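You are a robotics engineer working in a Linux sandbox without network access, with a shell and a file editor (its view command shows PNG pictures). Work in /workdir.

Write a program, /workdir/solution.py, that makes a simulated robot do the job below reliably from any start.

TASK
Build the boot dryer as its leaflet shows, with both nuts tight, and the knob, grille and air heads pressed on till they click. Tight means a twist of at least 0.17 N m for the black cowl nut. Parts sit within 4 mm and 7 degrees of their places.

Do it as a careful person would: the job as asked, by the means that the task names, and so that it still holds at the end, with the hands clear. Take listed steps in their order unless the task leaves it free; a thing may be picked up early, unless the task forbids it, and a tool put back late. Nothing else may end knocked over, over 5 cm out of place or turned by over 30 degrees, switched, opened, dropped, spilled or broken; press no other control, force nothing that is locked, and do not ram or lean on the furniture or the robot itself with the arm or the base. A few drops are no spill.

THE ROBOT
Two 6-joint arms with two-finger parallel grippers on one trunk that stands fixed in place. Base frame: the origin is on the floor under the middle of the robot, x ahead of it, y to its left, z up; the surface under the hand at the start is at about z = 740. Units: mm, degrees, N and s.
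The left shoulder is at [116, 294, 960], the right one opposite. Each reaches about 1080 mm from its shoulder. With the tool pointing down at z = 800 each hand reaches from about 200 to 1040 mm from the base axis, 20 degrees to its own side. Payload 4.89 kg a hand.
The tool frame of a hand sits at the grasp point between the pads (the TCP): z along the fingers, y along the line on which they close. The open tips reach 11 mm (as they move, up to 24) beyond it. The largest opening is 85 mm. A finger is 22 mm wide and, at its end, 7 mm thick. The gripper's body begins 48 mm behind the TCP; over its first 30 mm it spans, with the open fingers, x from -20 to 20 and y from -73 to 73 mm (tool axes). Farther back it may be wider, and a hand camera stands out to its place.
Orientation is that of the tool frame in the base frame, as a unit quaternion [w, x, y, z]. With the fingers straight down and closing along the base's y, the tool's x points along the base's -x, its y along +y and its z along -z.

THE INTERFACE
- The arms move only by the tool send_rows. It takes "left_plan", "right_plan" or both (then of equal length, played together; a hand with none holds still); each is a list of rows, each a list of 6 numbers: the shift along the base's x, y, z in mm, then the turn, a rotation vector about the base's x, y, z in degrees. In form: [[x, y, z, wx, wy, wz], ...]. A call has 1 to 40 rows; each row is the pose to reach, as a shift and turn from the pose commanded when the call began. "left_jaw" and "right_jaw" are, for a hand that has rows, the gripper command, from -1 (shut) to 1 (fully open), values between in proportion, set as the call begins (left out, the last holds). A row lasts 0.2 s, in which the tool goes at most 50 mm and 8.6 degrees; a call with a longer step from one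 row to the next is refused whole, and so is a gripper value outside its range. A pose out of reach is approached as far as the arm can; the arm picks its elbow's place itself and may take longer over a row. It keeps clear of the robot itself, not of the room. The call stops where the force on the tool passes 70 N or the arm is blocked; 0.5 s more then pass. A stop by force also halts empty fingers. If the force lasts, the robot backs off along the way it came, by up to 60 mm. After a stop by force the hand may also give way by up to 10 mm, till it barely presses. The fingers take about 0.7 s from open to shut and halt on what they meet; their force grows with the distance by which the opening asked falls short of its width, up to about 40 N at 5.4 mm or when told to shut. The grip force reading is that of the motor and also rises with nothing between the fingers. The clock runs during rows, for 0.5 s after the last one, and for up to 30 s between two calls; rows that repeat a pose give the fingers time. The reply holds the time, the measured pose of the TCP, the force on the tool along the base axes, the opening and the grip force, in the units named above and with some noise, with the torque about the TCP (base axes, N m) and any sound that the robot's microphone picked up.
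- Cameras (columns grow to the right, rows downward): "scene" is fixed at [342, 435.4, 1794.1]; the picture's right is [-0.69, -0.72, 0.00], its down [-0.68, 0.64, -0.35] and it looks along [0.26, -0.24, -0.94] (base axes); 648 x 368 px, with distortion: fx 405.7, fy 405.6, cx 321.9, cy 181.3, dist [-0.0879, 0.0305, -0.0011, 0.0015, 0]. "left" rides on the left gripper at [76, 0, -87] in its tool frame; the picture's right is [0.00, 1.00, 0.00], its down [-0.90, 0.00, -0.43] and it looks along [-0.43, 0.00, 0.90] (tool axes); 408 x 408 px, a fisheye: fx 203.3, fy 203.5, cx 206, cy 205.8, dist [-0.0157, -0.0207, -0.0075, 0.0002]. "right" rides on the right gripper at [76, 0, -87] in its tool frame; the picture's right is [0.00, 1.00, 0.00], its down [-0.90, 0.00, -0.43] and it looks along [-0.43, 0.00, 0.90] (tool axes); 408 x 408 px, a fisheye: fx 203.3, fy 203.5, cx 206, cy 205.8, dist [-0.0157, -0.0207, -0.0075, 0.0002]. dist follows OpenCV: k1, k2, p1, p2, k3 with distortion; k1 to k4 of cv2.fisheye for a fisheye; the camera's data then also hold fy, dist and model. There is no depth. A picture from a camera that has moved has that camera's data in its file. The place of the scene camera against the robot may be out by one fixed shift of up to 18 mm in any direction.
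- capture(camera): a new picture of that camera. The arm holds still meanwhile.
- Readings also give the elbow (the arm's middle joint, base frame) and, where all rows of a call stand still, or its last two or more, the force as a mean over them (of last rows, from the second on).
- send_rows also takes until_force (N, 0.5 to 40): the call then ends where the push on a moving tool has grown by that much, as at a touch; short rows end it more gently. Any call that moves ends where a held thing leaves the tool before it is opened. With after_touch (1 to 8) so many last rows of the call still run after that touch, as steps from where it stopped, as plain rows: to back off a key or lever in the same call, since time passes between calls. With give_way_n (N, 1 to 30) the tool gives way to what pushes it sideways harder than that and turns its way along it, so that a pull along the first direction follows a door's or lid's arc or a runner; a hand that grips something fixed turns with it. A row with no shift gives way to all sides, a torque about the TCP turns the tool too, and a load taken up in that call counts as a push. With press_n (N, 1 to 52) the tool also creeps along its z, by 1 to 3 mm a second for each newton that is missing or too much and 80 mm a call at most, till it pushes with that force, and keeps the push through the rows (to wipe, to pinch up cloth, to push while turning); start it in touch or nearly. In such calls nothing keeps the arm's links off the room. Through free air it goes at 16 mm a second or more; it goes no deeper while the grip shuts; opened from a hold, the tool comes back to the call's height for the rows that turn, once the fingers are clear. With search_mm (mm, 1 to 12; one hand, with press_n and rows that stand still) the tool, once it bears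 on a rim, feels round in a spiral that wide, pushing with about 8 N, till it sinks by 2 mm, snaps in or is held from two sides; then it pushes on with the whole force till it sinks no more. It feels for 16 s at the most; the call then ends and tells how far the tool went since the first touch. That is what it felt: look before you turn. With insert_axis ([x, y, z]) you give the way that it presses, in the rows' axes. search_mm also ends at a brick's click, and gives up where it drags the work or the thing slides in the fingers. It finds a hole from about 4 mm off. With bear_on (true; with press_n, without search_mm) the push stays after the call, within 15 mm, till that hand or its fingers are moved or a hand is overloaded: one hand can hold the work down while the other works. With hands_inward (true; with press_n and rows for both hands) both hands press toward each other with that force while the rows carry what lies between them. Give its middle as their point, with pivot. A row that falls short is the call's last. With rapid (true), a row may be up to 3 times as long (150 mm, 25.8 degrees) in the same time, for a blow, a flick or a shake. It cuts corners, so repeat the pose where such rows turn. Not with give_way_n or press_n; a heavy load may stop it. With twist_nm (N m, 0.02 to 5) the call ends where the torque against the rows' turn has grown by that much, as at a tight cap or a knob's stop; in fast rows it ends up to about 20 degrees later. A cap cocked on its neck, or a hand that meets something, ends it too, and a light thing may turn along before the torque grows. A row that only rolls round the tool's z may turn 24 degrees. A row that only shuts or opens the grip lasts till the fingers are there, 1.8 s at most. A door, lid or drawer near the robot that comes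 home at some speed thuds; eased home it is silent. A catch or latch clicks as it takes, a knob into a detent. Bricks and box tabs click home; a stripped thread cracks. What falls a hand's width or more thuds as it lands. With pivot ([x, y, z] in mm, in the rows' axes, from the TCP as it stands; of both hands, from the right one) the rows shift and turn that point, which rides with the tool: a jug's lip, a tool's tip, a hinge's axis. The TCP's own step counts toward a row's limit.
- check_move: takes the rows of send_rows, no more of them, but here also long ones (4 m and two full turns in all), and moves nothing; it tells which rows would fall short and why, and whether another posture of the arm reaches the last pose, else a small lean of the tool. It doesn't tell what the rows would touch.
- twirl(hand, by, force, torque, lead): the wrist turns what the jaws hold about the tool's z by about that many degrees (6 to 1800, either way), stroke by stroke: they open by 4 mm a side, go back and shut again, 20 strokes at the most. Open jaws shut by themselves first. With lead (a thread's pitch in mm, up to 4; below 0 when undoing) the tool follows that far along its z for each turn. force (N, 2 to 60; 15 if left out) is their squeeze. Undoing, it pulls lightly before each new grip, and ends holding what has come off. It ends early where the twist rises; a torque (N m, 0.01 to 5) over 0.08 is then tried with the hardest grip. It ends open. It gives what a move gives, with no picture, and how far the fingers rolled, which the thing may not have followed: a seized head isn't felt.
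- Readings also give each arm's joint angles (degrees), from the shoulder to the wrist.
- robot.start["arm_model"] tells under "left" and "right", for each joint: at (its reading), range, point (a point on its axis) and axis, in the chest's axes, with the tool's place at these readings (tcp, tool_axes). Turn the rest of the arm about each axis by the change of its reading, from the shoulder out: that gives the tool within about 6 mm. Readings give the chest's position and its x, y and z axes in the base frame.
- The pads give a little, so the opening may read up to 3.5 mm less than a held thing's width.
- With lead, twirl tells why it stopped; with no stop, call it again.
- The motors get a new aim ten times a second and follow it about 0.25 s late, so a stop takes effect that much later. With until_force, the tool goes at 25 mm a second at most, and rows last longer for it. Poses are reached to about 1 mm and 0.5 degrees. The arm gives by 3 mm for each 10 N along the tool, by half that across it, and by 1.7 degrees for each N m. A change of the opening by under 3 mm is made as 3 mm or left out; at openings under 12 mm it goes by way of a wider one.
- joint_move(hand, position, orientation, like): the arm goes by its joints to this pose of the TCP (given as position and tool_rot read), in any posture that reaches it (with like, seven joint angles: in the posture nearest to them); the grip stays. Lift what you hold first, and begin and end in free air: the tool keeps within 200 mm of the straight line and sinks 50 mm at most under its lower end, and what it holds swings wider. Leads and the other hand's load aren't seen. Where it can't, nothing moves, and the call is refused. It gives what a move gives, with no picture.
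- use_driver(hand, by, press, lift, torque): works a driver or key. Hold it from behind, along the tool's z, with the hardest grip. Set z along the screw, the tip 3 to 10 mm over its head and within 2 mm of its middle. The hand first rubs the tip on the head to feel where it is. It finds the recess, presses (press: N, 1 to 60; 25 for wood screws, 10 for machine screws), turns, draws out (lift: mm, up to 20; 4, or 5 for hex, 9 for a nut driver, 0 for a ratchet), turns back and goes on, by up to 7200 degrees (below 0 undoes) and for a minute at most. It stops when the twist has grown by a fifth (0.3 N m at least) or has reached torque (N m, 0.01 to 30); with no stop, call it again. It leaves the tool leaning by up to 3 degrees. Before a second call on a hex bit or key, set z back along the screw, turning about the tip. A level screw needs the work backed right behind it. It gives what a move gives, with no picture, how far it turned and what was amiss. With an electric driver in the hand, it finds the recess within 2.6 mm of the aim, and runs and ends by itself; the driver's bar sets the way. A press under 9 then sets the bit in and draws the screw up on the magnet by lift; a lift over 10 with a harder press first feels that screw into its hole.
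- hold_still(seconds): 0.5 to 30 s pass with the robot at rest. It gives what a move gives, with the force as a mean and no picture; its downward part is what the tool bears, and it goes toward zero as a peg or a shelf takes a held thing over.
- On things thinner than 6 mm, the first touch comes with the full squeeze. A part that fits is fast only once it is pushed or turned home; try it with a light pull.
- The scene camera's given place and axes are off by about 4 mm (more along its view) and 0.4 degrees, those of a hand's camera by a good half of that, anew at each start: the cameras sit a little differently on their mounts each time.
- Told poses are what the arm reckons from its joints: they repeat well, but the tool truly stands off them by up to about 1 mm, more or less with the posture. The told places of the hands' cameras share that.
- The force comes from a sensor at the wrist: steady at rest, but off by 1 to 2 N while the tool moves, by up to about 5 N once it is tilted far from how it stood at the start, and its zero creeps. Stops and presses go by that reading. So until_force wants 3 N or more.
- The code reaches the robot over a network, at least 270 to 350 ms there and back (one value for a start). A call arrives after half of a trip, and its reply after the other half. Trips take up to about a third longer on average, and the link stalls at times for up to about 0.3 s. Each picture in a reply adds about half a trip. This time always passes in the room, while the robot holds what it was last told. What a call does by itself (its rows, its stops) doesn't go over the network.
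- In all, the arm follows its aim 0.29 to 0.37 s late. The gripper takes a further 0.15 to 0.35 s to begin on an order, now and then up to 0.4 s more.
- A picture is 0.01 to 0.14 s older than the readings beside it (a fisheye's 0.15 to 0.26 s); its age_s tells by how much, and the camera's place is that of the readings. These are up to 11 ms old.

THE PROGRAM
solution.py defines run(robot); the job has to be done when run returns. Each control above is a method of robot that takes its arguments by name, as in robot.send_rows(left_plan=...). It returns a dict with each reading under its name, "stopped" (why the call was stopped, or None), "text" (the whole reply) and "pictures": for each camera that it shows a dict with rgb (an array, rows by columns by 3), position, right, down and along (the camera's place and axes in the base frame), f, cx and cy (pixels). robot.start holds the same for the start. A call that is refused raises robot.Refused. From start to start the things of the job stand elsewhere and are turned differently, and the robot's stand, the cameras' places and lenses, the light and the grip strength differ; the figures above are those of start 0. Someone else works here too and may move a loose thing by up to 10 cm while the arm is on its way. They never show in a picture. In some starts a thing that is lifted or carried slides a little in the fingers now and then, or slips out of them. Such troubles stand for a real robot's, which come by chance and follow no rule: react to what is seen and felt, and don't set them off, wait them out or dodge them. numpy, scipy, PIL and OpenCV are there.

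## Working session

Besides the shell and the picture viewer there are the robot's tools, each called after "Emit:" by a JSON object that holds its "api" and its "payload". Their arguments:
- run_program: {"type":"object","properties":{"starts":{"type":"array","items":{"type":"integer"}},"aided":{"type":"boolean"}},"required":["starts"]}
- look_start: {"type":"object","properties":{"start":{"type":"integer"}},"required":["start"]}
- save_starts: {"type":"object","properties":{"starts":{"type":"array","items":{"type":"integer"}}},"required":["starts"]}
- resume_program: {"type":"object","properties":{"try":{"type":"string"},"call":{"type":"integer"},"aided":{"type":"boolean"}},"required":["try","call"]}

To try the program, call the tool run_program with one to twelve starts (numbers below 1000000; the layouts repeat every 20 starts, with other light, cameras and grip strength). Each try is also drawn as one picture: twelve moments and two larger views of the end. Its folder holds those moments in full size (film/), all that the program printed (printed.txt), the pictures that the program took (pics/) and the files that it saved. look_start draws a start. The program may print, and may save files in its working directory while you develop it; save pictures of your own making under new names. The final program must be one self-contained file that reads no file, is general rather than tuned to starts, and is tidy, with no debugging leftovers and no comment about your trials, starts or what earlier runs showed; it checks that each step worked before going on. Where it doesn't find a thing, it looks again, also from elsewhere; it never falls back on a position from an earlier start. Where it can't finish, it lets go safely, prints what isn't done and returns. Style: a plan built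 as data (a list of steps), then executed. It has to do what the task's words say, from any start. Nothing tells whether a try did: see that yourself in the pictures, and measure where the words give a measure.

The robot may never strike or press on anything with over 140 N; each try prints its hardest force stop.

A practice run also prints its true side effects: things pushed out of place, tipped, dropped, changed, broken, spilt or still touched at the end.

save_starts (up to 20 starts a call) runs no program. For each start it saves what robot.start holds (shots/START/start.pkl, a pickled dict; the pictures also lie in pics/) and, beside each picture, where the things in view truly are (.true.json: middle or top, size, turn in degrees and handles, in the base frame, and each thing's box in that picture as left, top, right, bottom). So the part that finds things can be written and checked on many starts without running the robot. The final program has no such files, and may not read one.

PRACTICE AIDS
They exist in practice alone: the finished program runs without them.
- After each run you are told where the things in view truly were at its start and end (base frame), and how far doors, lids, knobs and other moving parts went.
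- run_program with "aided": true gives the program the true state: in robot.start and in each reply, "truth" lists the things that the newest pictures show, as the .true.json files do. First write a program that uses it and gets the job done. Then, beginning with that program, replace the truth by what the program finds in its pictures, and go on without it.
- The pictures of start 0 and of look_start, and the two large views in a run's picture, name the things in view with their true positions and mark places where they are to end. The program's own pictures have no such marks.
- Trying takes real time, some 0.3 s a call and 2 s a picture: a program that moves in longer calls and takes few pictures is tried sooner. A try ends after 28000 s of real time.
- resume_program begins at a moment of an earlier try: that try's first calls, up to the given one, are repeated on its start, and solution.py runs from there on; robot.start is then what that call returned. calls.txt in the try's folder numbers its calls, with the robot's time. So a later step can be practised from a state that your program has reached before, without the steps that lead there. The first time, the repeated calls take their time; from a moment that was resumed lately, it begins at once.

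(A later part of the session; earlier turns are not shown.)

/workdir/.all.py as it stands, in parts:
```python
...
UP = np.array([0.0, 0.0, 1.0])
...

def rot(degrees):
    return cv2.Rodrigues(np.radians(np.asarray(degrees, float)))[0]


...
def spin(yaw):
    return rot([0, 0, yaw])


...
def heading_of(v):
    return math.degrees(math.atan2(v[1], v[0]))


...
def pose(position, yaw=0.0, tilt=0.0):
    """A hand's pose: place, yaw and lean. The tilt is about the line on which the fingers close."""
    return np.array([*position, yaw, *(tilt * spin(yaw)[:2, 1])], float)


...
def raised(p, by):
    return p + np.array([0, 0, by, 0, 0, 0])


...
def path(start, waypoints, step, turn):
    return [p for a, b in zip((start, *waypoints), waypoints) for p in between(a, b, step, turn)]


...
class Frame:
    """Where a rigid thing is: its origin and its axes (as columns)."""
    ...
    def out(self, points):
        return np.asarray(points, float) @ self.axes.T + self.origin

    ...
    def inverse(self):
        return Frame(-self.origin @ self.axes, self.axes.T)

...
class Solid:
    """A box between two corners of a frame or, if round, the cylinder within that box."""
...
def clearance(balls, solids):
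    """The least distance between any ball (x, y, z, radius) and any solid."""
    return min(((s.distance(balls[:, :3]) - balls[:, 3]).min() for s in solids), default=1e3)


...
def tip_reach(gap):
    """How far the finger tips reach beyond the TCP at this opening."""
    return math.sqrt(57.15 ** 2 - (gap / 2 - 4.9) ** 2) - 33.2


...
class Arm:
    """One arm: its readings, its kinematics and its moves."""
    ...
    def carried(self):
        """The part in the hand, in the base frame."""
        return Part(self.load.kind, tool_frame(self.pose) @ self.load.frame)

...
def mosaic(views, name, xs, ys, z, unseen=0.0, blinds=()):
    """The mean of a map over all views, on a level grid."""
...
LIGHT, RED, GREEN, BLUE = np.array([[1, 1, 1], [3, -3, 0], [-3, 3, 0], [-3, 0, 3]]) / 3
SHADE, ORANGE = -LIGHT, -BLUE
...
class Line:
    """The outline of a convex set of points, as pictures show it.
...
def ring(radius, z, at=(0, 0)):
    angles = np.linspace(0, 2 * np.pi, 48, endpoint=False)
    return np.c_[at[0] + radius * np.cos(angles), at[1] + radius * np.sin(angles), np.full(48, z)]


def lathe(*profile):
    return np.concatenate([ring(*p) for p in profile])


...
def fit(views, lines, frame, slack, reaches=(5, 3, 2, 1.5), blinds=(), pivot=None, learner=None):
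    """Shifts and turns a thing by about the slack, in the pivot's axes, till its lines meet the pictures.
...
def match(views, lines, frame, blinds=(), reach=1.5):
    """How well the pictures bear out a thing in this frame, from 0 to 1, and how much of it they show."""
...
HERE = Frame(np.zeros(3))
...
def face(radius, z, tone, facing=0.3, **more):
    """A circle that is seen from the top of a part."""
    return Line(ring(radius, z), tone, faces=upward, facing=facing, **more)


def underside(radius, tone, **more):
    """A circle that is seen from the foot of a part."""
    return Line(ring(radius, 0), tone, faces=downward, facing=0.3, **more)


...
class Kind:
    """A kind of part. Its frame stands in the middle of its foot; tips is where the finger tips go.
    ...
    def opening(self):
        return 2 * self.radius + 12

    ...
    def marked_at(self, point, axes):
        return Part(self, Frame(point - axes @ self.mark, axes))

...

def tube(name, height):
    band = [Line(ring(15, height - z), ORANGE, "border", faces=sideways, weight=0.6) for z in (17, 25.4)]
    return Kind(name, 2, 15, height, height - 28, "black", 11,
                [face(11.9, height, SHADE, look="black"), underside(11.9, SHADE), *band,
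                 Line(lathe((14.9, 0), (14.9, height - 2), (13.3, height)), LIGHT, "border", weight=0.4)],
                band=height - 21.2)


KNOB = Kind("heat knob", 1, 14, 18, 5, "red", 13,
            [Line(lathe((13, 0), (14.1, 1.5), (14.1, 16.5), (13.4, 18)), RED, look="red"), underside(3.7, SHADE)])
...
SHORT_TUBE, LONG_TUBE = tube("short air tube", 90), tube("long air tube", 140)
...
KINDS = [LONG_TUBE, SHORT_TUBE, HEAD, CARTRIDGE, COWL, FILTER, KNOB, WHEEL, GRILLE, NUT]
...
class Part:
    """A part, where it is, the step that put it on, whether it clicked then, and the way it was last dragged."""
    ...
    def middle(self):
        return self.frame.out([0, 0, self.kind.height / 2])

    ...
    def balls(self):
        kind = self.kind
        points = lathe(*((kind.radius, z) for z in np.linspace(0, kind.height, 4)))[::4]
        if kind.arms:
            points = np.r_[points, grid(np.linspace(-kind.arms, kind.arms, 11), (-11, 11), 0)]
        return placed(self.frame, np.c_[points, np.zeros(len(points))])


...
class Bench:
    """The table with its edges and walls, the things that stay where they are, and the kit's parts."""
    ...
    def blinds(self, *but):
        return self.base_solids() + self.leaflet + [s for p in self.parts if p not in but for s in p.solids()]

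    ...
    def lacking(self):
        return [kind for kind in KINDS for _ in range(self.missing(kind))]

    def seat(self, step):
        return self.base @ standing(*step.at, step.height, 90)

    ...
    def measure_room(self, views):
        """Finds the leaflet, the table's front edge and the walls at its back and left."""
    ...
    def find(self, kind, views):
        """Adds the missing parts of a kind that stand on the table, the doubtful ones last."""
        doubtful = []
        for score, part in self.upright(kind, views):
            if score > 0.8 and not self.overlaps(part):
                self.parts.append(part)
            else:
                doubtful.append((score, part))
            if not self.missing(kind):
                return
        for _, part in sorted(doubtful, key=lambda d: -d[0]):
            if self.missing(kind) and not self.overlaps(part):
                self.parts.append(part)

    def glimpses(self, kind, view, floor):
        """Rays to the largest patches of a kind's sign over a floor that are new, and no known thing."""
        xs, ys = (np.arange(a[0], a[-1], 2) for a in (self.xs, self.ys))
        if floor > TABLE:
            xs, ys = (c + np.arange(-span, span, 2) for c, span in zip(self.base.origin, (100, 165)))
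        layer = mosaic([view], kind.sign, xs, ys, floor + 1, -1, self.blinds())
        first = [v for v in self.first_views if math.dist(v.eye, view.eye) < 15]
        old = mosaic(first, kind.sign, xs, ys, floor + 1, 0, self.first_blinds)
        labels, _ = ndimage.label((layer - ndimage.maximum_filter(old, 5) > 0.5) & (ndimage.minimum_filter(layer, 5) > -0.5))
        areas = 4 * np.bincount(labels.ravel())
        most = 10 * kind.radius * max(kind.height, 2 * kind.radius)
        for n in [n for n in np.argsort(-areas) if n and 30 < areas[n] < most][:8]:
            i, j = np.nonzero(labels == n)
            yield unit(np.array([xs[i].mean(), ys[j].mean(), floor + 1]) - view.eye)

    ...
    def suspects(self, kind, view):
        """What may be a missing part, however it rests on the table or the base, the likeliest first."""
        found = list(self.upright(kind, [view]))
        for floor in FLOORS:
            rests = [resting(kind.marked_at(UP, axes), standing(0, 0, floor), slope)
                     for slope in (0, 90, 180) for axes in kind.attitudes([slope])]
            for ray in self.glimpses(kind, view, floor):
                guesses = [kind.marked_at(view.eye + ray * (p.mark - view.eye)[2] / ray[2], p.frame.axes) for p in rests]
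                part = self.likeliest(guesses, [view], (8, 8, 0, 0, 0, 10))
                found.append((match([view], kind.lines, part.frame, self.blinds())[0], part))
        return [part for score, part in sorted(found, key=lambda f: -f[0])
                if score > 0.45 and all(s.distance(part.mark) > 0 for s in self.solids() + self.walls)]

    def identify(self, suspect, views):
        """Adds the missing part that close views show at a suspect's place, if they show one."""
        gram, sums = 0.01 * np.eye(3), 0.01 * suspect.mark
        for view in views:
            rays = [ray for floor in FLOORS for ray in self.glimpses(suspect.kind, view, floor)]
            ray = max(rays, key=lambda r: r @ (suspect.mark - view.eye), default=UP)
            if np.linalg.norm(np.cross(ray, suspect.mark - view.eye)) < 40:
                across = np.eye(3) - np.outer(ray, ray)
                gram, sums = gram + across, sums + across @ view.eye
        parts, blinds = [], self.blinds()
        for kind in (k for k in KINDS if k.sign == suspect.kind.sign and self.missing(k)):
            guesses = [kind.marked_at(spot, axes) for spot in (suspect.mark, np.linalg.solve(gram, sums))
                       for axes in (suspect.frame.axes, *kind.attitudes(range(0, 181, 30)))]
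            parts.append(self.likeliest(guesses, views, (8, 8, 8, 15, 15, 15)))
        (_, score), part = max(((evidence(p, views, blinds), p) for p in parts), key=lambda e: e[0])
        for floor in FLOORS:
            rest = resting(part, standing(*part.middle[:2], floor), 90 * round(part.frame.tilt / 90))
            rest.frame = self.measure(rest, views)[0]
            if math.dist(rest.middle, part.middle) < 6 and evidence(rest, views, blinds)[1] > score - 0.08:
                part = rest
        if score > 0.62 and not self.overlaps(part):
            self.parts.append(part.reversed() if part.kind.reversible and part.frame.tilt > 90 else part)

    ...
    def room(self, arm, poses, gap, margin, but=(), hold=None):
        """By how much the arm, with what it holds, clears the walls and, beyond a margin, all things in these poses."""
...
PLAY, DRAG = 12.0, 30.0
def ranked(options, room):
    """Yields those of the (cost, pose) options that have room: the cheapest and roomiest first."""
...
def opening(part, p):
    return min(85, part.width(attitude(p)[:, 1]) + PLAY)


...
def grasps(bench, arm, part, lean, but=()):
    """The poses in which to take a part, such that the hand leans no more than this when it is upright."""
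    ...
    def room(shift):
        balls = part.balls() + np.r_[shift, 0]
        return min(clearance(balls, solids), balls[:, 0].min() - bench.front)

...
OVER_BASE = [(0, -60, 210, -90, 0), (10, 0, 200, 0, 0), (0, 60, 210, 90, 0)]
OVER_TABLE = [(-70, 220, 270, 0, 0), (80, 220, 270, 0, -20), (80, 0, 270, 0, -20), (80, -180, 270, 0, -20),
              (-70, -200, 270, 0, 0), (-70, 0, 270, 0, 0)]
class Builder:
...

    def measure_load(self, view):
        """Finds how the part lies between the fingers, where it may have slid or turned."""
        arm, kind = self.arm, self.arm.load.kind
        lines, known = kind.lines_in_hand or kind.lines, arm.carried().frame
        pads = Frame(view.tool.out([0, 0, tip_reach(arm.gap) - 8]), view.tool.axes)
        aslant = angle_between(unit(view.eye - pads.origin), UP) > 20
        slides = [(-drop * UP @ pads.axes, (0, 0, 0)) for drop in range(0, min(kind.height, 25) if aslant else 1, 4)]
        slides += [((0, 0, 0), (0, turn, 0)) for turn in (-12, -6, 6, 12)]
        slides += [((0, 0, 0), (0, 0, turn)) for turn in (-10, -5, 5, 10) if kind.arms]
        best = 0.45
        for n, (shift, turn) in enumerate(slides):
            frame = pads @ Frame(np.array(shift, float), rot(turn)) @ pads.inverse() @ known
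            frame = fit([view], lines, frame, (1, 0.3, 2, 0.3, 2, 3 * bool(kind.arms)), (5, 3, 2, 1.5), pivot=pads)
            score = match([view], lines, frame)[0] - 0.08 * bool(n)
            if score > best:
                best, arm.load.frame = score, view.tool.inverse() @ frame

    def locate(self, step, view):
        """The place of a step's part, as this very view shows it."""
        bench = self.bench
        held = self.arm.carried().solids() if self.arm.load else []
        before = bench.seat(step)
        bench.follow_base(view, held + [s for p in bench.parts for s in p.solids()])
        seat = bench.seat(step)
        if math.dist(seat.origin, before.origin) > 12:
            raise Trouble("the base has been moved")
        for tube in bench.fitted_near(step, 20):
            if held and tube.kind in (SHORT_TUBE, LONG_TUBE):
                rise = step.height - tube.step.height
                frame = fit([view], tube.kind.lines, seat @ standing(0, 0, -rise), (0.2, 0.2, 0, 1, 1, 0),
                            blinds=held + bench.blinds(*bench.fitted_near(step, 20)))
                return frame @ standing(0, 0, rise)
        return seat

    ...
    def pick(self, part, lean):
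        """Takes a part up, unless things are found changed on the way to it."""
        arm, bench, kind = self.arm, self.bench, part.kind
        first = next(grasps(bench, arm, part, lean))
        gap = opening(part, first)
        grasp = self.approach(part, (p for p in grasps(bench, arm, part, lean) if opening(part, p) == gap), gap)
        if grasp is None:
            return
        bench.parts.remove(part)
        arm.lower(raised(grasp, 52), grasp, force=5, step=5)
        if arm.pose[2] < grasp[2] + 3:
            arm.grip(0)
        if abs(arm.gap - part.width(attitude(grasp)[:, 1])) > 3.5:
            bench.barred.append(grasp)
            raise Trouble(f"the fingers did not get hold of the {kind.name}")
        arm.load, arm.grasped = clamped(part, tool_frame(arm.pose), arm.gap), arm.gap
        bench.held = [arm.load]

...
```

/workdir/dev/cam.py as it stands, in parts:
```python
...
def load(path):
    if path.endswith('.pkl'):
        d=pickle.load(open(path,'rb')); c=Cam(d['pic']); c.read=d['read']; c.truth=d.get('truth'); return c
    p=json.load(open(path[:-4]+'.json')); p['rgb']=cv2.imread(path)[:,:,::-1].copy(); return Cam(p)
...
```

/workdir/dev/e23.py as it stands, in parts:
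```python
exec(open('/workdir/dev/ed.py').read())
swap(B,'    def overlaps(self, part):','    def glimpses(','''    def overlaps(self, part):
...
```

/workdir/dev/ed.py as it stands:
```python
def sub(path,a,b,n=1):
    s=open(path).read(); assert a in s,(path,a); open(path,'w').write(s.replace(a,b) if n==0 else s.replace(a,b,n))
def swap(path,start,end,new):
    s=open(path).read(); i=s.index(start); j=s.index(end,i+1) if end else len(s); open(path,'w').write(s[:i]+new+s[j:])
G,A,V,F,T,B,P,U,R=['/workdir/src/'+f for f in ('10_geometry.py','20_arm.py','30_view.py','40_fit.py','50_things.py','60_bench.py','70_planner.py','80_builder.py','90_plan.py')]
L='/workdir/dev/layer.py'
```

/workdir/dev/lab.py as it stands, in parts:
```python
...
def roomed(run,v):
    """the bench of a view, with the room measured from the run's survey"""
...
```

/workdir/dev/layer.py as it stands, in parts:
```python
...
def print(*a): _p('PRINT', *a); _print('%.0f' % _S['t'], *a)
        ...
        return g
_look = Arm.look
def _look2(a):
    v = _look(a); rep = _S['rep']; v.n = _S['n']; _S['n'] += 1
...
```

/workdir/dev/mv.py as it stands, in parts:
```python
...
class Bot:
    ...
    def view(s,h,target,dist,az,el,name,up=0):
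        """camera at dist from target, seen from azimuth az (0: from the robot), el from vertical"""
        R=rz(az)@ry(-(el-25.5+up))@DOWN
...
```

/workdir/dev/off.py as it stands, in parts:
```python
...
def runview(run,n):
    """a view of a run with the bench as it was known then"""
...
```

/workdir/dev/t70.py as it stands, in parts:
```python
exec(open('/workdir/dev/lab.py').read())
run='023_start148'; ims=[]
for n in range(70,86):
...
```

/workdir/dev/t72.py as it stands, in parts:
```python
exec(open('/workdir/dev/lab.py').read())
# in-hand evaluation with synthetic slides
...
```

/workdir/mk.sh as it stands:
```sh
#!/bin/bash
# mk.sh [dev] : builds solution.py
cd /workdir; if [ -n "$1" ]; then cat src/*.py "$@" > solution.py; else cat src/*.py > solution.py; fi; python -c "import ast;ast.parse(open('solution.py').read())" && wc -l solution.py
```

```bash
cd /workdir/dev && cat > e24.py <<'E'
exec(open('/workdir/dev/ed.py').read())
swap(U,'    def measure_load(self, view):','    def locate(','''    def measure_load(self, view):
        """Finds how the part lies between the fingers: it may have slid down, and a tube may have swung."""
        arm, kind = self.arm, self.arm.load.kind
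        lines, known = kind.lines_in_hand or kind.lines, arm.carried().frame
        pads = Frame(view.tool.out([0, 0, tip_reach(arm.gap) - 8]), spin(arm.pose[3]))

        def tried(start, drop, swing):
            frame = pads @ Frame(-drop * UP, rot([0, swing, 0])) @ pads.inverse() @ start
            slack = (0.1, 0.1, 2, 0, 2 * bool(swing), 3 * bool(kind.arms))
            frame = fit([view], lines, frame, slack, (4, 3, 2, 1.5), pivot=pads)
            return match([view], lines, frame)[0] - 0.06 * bool(drop) - 0.12 * bool(swing), frame

        best = max([(0.45, known), *(tried(known, drop, 0) for drop in range(0, min(kind.height, 25), 4))], key=first)
        if kind.band:
            best = max([best, *(tried(best[1], 0, swing) for swing in (-11, -7, -3, 3, 7, 11))], key=first)
        arm.load.frame = view.tool.inverse() @ best[1]

''')
swap(T,'def tube(name, height):','KNOB = ','''def tube(name, height):
    lines = [face(11.9, height, SHADE, look="black"), underside(11.9, SHADE),
             *(Line(ring(15, height - z), ORANGE, "border", faces=sideways, weight=0.6) for z in (17, 25.4)),
             Line(lathe((14.9, 0), (14.9, height - 2), (13.3, height)), LIGHT, "border", weight=0.4)]
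    return Kind(name, 2, 15, height, height - 28, "black", 11, lines, band=height - 21.2,
                lines_in_hand=[*lines, Line(ring(14.9, 0), LIGHT, "border", faces=sideways, weight=2)])


''')
sub(G,'''def rot(degrees):''','''def first(pair):
    return pair[0]


def rot(degrees):''')
sub(U,'first = next(grasps(bench, arm, part, lean))\n        gap = opening(part, first)','gap = opening(part, next(grasps(bench, arm, part, lean)))')
sub(B,'''        first = [v for v in self.first_views if math.dist(v.eye, view.eye) < 15]
        old = mosaic(first,''','''        earlier = [v for v in self.first_views if math.dist(v.eye, view.eye) < 15]
        old = mosaic(earlier,''')
sub(B,'sorted(doubtful, key=lambda d: -d[0])','sorted(doubtful, key=first, reverse=True)')
sub(B,'sorted(found, key=lambda f: -f[0])','sorted(found, key=first, reverse=True)')
sub(B,'key=lambda e: e[0])','key=first)')
E
python e24.py; grep -n "first\b" ../src/*.py | grep -v '"""'; OMP_NUM_THREADS=1 timeout 500 python t72.py
```

```text
../src/10_geometry.py:7:def first(pair):
../src/60_bench.py:180:        for _, part in sorted(doubtful, key=first, reverse=True):
../src/60_bench.py:220:        return [part for score, part in sorted(found, key=first, reverse=True)
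../src/60_bench.py:237:        (_, score), part = max(((evidence(p, views, blinds), p) for p in parts), key=first)
../src/80_builder.py:101:        best = max([(0.45, known), *(tried(known, drop, 0) for drop in range(0, min(kind.height, 25), 4))], key=first)
../src/80_builder.py:103:            best = max([best, *(tried(best[1], 0, swing) for swing in (-11, -7, -3, 3, 7, 11))], key=first)
long air tube    | n n 41 xy 0.0/0.1 >1.2:  0% z 0.6/ 1.6 t 0.0/ 0.0 | s n 14 xy 0.0/10.1 >1.2: 14% z 0.7/ 2.6 t 0.0/ 4.5 | t n 14 xy 0.2/13.3 >1.2: 29% z 0.8/ 3.0 t 0.1/ 5.9
short air tube   | n n 54 xy 0.0/1.9 >1.2:  4% z 0.7/ 2.9 t 0.0/ 2.1 | s n 16 xy 0.0/1.6 >1.2:  6% z 0.5/ 3.0 t 0.0/ 1.2 | t n 16 xy 0.3/9.1 >1.2: 19% z 0.5/ 7.9 t 0.2/ 7.7
air head         | n n133 xy 0.0/0.1 >1.2:  0% z 0.9/ 2.8 t 0.0/ 0.0 | s n 46 xy 0.0/0.1 >1.2:  0% z 1.0/17.8 t 0.0/ 0.0 | t n 46 xy 2.4/3.8 >1.2:100% z 0.6/ 4.4 t 8.2/11.9
cedar cartridge  | n n116 xy 0.0/0.1 >1.2:  0% z 0.5/ 2.7 t 0.0/ 0.0 | s n 41 xy 0.0/0.0 >1.2:  0% z 0.8/ 2.4 t 0.0/ 0.0 | t n 41 xy 5.9/9.6 >1.2:100% z 0.8/23.9 t 8.8/11.8
fan cowl         | n n 29 xy 0.1/0.1 >1.2:  0% z 0.6/ 1.9 t 0.0/ 0.0 | s n 10 xy 0.1/0.1 >1.2:  0% z 0.5/19.5 t 0.0/ 0.0 | t n 10 xy 2.9/4.3 >1.2:100% z 1.1/ 2.2 t 7.5/ 9.9
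dust filter      | n n 29 xy 0.0/0.1 >1.2:  0% z 0.4/ 1.5 t 0.0/ 0.0 | s n  8 xy 0.0/0.0 >1.2:  0% z 0.7/ 1.7 t 0.0/ 0.0 | t n  8 xy 2.2/3.0 >1.2:100% z 2.3/ 2.7 t 7.4/ 8.5
heat knob        | n n 39 xy 0.0/0.0 >1.2:  0% z 0.4/ 3.6 t 0.0/ 0.0 | s n 13 xy 0.0/0.0 >1.2:  0% z 0.3/ 1.3 t 0.0/ 0.0 | t n 13 xy 2.1/2.9 >1.2:100% z 0.9/ 1.6 t 8.7/11.8
fan wheel        | n n 32 xy 0.0/0.0 >1.2:  0% z 0.5/ 1.4 t 0.0/ 0.0 | s n 12 xy 0.0/0.0 >1.2:  0% z 0.8/ 1.3 t 0.0/ 0.0 | t n 12 xy 1.4/2.4 >1.2: 75% z 0.1/ 1.9 t 7.5/11.8
fan grille       | n n 26 xy 0.1/0.1 >1.2:  0% z 1.1/ 2.1 t 0.0/ 0.0 | s n  8 xy 0.1/0.1 >1.2:  0% z 1.1/ 2.1 t 0.0/ 0.0 | t n  8 xy 1.8/2.5 >1.2: 88% z 0.3/ 2.5 t 7.7/10.7
cowl nut         | n n 66 xy 0.0/0.0 >1.2:  0% z 0.7/ 3.2 t 0.0/ 0.0 | s n 23 xy 0.0/0.0 >1.2:  0% z 1.0/ 6.2 t 0.0/ 0.0 | t n 23 xy 1.5/3.1 >1.2: 74% z 1.0/ 2.5 t 6.8/11.6
     017_start117 53 heat knob lean 31 err [0.  3.6 0. ]
     018_start125 236 short air tube lean 53 err [ 1.9 -0.3  2.1]
     023_start150 80 short air tube lean 45 err [ 1.6 -0.1  1.2]
SLID 015_start101 54 cedar cartridge lean 0 moved [ 0.  0. -0.] turn 0.0 | true [-2.   1.3 -0.7] tilt 7
SLID 017_start101 216 air head lean 0 moved [ 0.   0.  -4.2] turn 0.0 | true [ 0.9  0.9 -5.9] tilt 1
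SLID 017_start117 133 air head lean 45 moved [-0.  -0.   0.7] turn 0.0 | true [ 0.1 -0.   2.2] tilt 4
SLID 017_start117 30 heat knob lean 3 moved [-0.   0.  -1.7] turn 0.0 | true [-1.7 -0.3 -1.6] tilt 3
SLID 017_start117 39 heat knob lean 2 moved [-0.  0.  1.] turn 0.0 | true [ 0.1  0.  -2.9] tilt 3
SLID 017_start119 62 short air tube lean 23 moved [-0.   0.   0.8] turn 0.0 | true [ 0.1 -0.1 -8.6] tilt 3
SLID 017_start119 71 long air tube lean 0 moved [  0.   -0.  -19.3] turn 0.0 | true [  0.3   0.5 -19.3] tilt 1
SLID 018_start125 119 cedar cartridge lean 30 moved [-0.  0.  0.] turn 0.0 | true [0.2 0.2 3.3] tilt 1
SLID 019_start126 205 cedar cartridge lean 37 moved [0.  0.  0.9] turn 0.0 | true [-1.7 -0.5  1.6] tilt 3
SLID 019_start134 41 fan wheel lean 52 moved [-0.  -0.   2.1] turn 0.0 | true [ 0.  -0.1  2.8] tilt 4
SLID 023_start140 30 heat knob lean 0 moved [-0.  -0.  -0.5] turn 0.0 | true [ 0.6 -1.2  0. ] tilt 4
SLID 023_start141 51 cedar cartridge lean 0 moved [0. 0. 0.] turn 0.0 | true [-2.6  0.1  0.6] tilt 9
time 92
```

```bash
cd /workdir/dev && sed -i 's/- 0.12 \* bool(swing)/- 0.16 * bool(swing)/' ../src/80_builder.py && cat > t74.py <<'E'
exec(open('/workdir/dev/lab.py').read())
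run='023_start148'
for n in (70,71,72,76,77,79):
    v=runview(run,n); b=roomed(run,v); t=time.time()
    print(n,[(p.middle.round(),round(p.frame.tilt),round(match([v],p.kind.lines,p.frame,b.blinds())[0],2)) for p in b.suspects(LONG_TUBE,v)],round(time.time()-t,1))
# replay surveys
def replay(run):
    vs=[]; n=0
    while (w:=runview(run,n)).bench is None: vs.append(w); n+=1
    for v in vs: v.arm.mount=w.arm.mount
    b=Bench(w.bench.base); b.measure_room(vs); t=time.time()
    for k in KINDS: b.find(k,vs)
    T={}
    for v in vs:
        for x in v.truth or []: T[x['name'],tuple(np.round(x['centre'],-1))]=x
    bad=[(p.kind.name,p.middle.round()) for p in b.parts if not any(x['name'].endswith(p.kind.name) and math.dist(x['centre'],p.middle)<6 for x in T.values())]
    print(run,len(vs),'lacking',[k.name for k in b.lacking()],'unconfirmed',bad,round(time.time()-t,1))
for d in sorted(glob.glob('/workdir/runs/023*')): replay(os.path.basename(d))
E
OMP_NUM_THREADS=1 timeout 550 python t74.py
```

```text
70 [(array([459., 374., 810.]), 0, np.float64(0.73))] 0.7
71 [(array([633., 265., 810.]), 90, np.float64(0.46))] 0.7
72 [(array([624.,  42., 810.]), 90, np.float64(0.53)), (array([358., 380., 810.]), 180, np.float64(0.45))] 2.0
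76 [(array([459., 375., 810.]), 0, np.float64(0.95))] 2.2
77 [] 1.0
79 [(array([592., 265., 810.]), 90, np.float64(0.46))] 1.0
023_start140 9 lacking [] unconfirmed [('air head', array([662., 354., 762.])), ('air head', array([ 588., -127.,  762.])), ('air head', array([553., -52., 762.]))] 7.0
023_start141 9 lacking [] unconfirmed [('air head', array([ 441., -114.,  762.])), ('air head', array([587., 523., 762.]))] 4.3
023_start144 9 lacking [] unconfirmed [('air head', array([ 530., -213.,  762.])), ('air head', array([747., 502., 762.])), ('air head', array([489., 143., 762.]))] 7.3
023_start146 9 lacking [] unconfirmed [('air head', array([511., 563., 762.])), ('air head', array([676., -18., 762.])), ('air head', array([746., -14., 762.]))] 4.2
023_start147 9 lacking [] unconfirmed [('air head', array([335., 384., 762.])), ('air head', array([ 512., -131.,  762.])), ('air head', array([ 582., -125.,  762.]))] 8.3
023_start148 9 lacking [] unconfirmed [('air head', array([441., -88., 762.])), ('air head', array([ 585., -108.,  762.])), ('air head', array([613., 356., 762.]))] 7.5
023_start150 9 lacking [] unconfirmed [('air head', array([ 446., -110.,  762.])), ('air head', array([597., -98., 762.])), ('air head', array([664., 437., 762.]))] 12.1
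023_start153 9 lacking [] unconfirmed [('air head', array([523., 464., 762.])), ('air head', array([589., -47., 762.])), ('air head', array([ 718., -141.,  762.]))] 7.5
```

```bash
cd /workdir && awk 'length>120 {print FILENAME": "FNR": "$0}' src/*.py; grep -n "\.force\|\.reply" src/*.py dev/layer.py dev/hD.py | cut -c1-120
```

```text
src/50_things.py: 119:             [Line(lathe((19.1, 0), (19.4, 4), (19.4, 29), (17.6, 36.5), (12.6, 42), (5.2, 43.8)), ORANGE, look="orange"),
src/60_bench.py: 32:     scores, shown = np.array([match([v], lines, fit([v], lines, part.frame, (1, 1, 1, 0, 0, 0), (3, 1.5), blinds), blinds)
src/60_bench.py: 128:         self.walls = [Solid(HERE, (back, -2000, 0), (3000, 2000, 3000)), Solid(HERE, (-1000, left, 0), (3000, 3000, 3000)),
src/60_bench.py: 156:         return clearance(core, self.blinds()) < min(3, part.kind.radius / 2) or clearance(part.balls(), self.walls) < -12
src/60_bench.py: 192:         labels, _ = ndimage.label((layer - ndimage.maximum_filter(old, 5) > 0.5) & (ndimage.minimum_filter(layer, 5) > -0.5))
src/60_bench.py: 217:                 guesses = [kind.marked_at(view.eye + ray * (p.mark - view.eye)[2] / ray[2], p.frame.axes) for p in rests]
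src/70_planner.py: 105:     return max((spin(heading_of(part.axis) + turn)[:, 0] for turn in range(0, 360, 90 if part.lying else 45)), key=promise)
src/70_planner.py: 116:             options += [(0.2 * abs(tilt) + 0.4 * ahead + 3 * abs(way @ tool[:, 1]), pose(top + ahead * way - lowest, yaw, tilt))
src/70_planner.py: 118:     return ranked(options, lambda p: bench.room(arm, [p, p + np.r_[DRAG * way, 0, 0, 0], raised(p, 90)], 0, 0.5, (part,)) - 1)
src/80_builder.py: 35:         self.stations = [pose(base.origin + (x, y, z + 15 * attempt), yaw, tilt) for x, y, z, yaw, tilt in OVER_TABLE + OVER_BASE]
src/80_builder.py: 364:             if arm.load.kind is step.kind and math.dist(arm.carried().frame.origin[:2], bench.seat(step).origin[:2]) < 6:
src/20_arm.py:81:        self.force = np.array(reply[self.side + "_wrist_force"], float)
src/20_arm.py:84:        self.reply = reply
dev/layer.py:32:    pickle.dump({'side': a.side, 'pic': rep['pictures'][a.side], 'read': {k: x for k, x in a.reply.items
```

```bash
cd /workdir/dev && cat > e25.py <<'E'
exec(open('/workdir/dev/ed.py').read())
sub(A,'''        self.force = np.array(reply[self.side + "_wrist_force"], float)
''','')
sub(A,'''        self.reply = reply
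''','')
sub(L,'_look = Arm.look\n','''_note = Arm.note
def _note2(a, reply): _note(a, reply); a.reply = reply
Arm.note = _note2
_look = Arm.look
''')
sub(T,'(5.2, 43.8)), ORANGE, look="orange"),','(5.2, 43.8)),\n                  ORANGE, look="orange"),')
sub(B,'''    scores, shown = np.array([match([v], lines, fit([v], lines, part.frame, (1, 1, 1, 0, 0, 0), (3, 1.5), blinds), blinds)
                              for v in views]).T
''','''    frames = [fit([v], lines, part.frame, (1, 1, 1, 0, 0, 0), (3, 1.5), blinds) for v in views]
    scores, shown = np.array([match([v], lines, f, blinds) for v, f in zip(views, frames)]).T
''')
sub(B,'(3000, 2000, 3000)), Solid(HERE, (-1000, left','(3000, 2000, 3000)),\n                      Solid(HERE, (-1000, left')
sub(B,'''        return clearance(core, self.blinds()) < min(3, part.kind.radius / 2) or clearance(part.balls(), self.walls) < -12''',
'''        return clearance(core, self.blinds()) < 3 or clearance(part.balls(), self.walls) < -12''')
sub(B,'''        labels, _ = ndimage.label((layer - ndimage.maximum_filter(old, 5) > 0.5) & (ndimage.minimum_filter(layer, 5) > -0.5))
''','''        new, seen = layer - ndimage.maximum_filter(old, 5) > 0.5, ndimage.minimum_filter(layer, 5) > -0.5
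        labels, _ = ndimage.label(new & seen)
''')
sub(B,'''                guesses = [kind.marked_at(view.eye + ray * (p.mark - view.eye)[2] / ray[2], p.frame.axes) for p in rests]
''','''                guesses = [kind.marked_at(view.eye + ray * (p.mark - view.eye)[2] / ray[2], p.frame.axes)
                           for p in rests]
''')
sub(P,'''    return max((spin(heading_of(part.axis) + turn)[:, 0] for turn in range(0, 360, 90 if part.lying else 45)), key=promise)
''','''    turns = range(0, 360, 90 if part.lying else 45)
    return max((spin(heading_of(part.axis) + turn)[:, 0] for turn in turns), key=promise)
''')
sub(P,'''            options += [(0.2 * abs(tilt) + 0.4 * ahead + 3 * abs(way @ tool[:, 1]), pose(top + ahead * way - lowest, yaw, tilt))
                        for ahead in (-8, -4, 0, 4, 7)]
    return ranked(options, lambda p: bench.room(arm, [p, p + np.r_[DRAG * way, 0, 0, 0], raised(p, 90)], 0, 0.5, (part,)) - 1)
''','''            cost = 0.2 * abs(tilt) + 3 * abs(way @ tool[:, 1])
            options += [(cost + 0.4 * ahead, pose(top + ahead * way - lowest, yaw, tilt))
                        for ahead in (-8, -4, 0, 4, 7)]
    drag = np.r_[DRAG * way, 0, 0, 0]
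    return ranked(options, lambda p: bench.room(arm, [p, p + drag, raised(p, 90)], 0, 0.5, (part,)) - 1)
''')
sub(U,'''yaw, tilt) for x, y, z, yaw, tilt in OVER_TABLE + OVER_BASE]''','''yaw, tilt)
                         for x, y, z, yaw, tilt in OVER_TABLE + OVER_BASE]''')
sub(U,'''            if arm.load.kind is step.kind and math.dist(arm.carried().frame.origin[:2], bench.seat(step).origin[:2]) < 6:
                bench.parts.append(Part(step.kind, bench.seat(step), step))
''','''            seat = bench.seat(step)
            if arm.load.kind is step.kind and math.dist(arm.carried().frame.origin[:2], seat.origin[:2]) < 6:
                bench.parts.append(Part(step.kind, seat, step))
''')
E
python e25.py; cd ..; awk 'length>120 {print FILENAME": "FNR": "$0}' src/*.py; ./mk.sh dev/layer.py
```

```text
1924 solution.py
```

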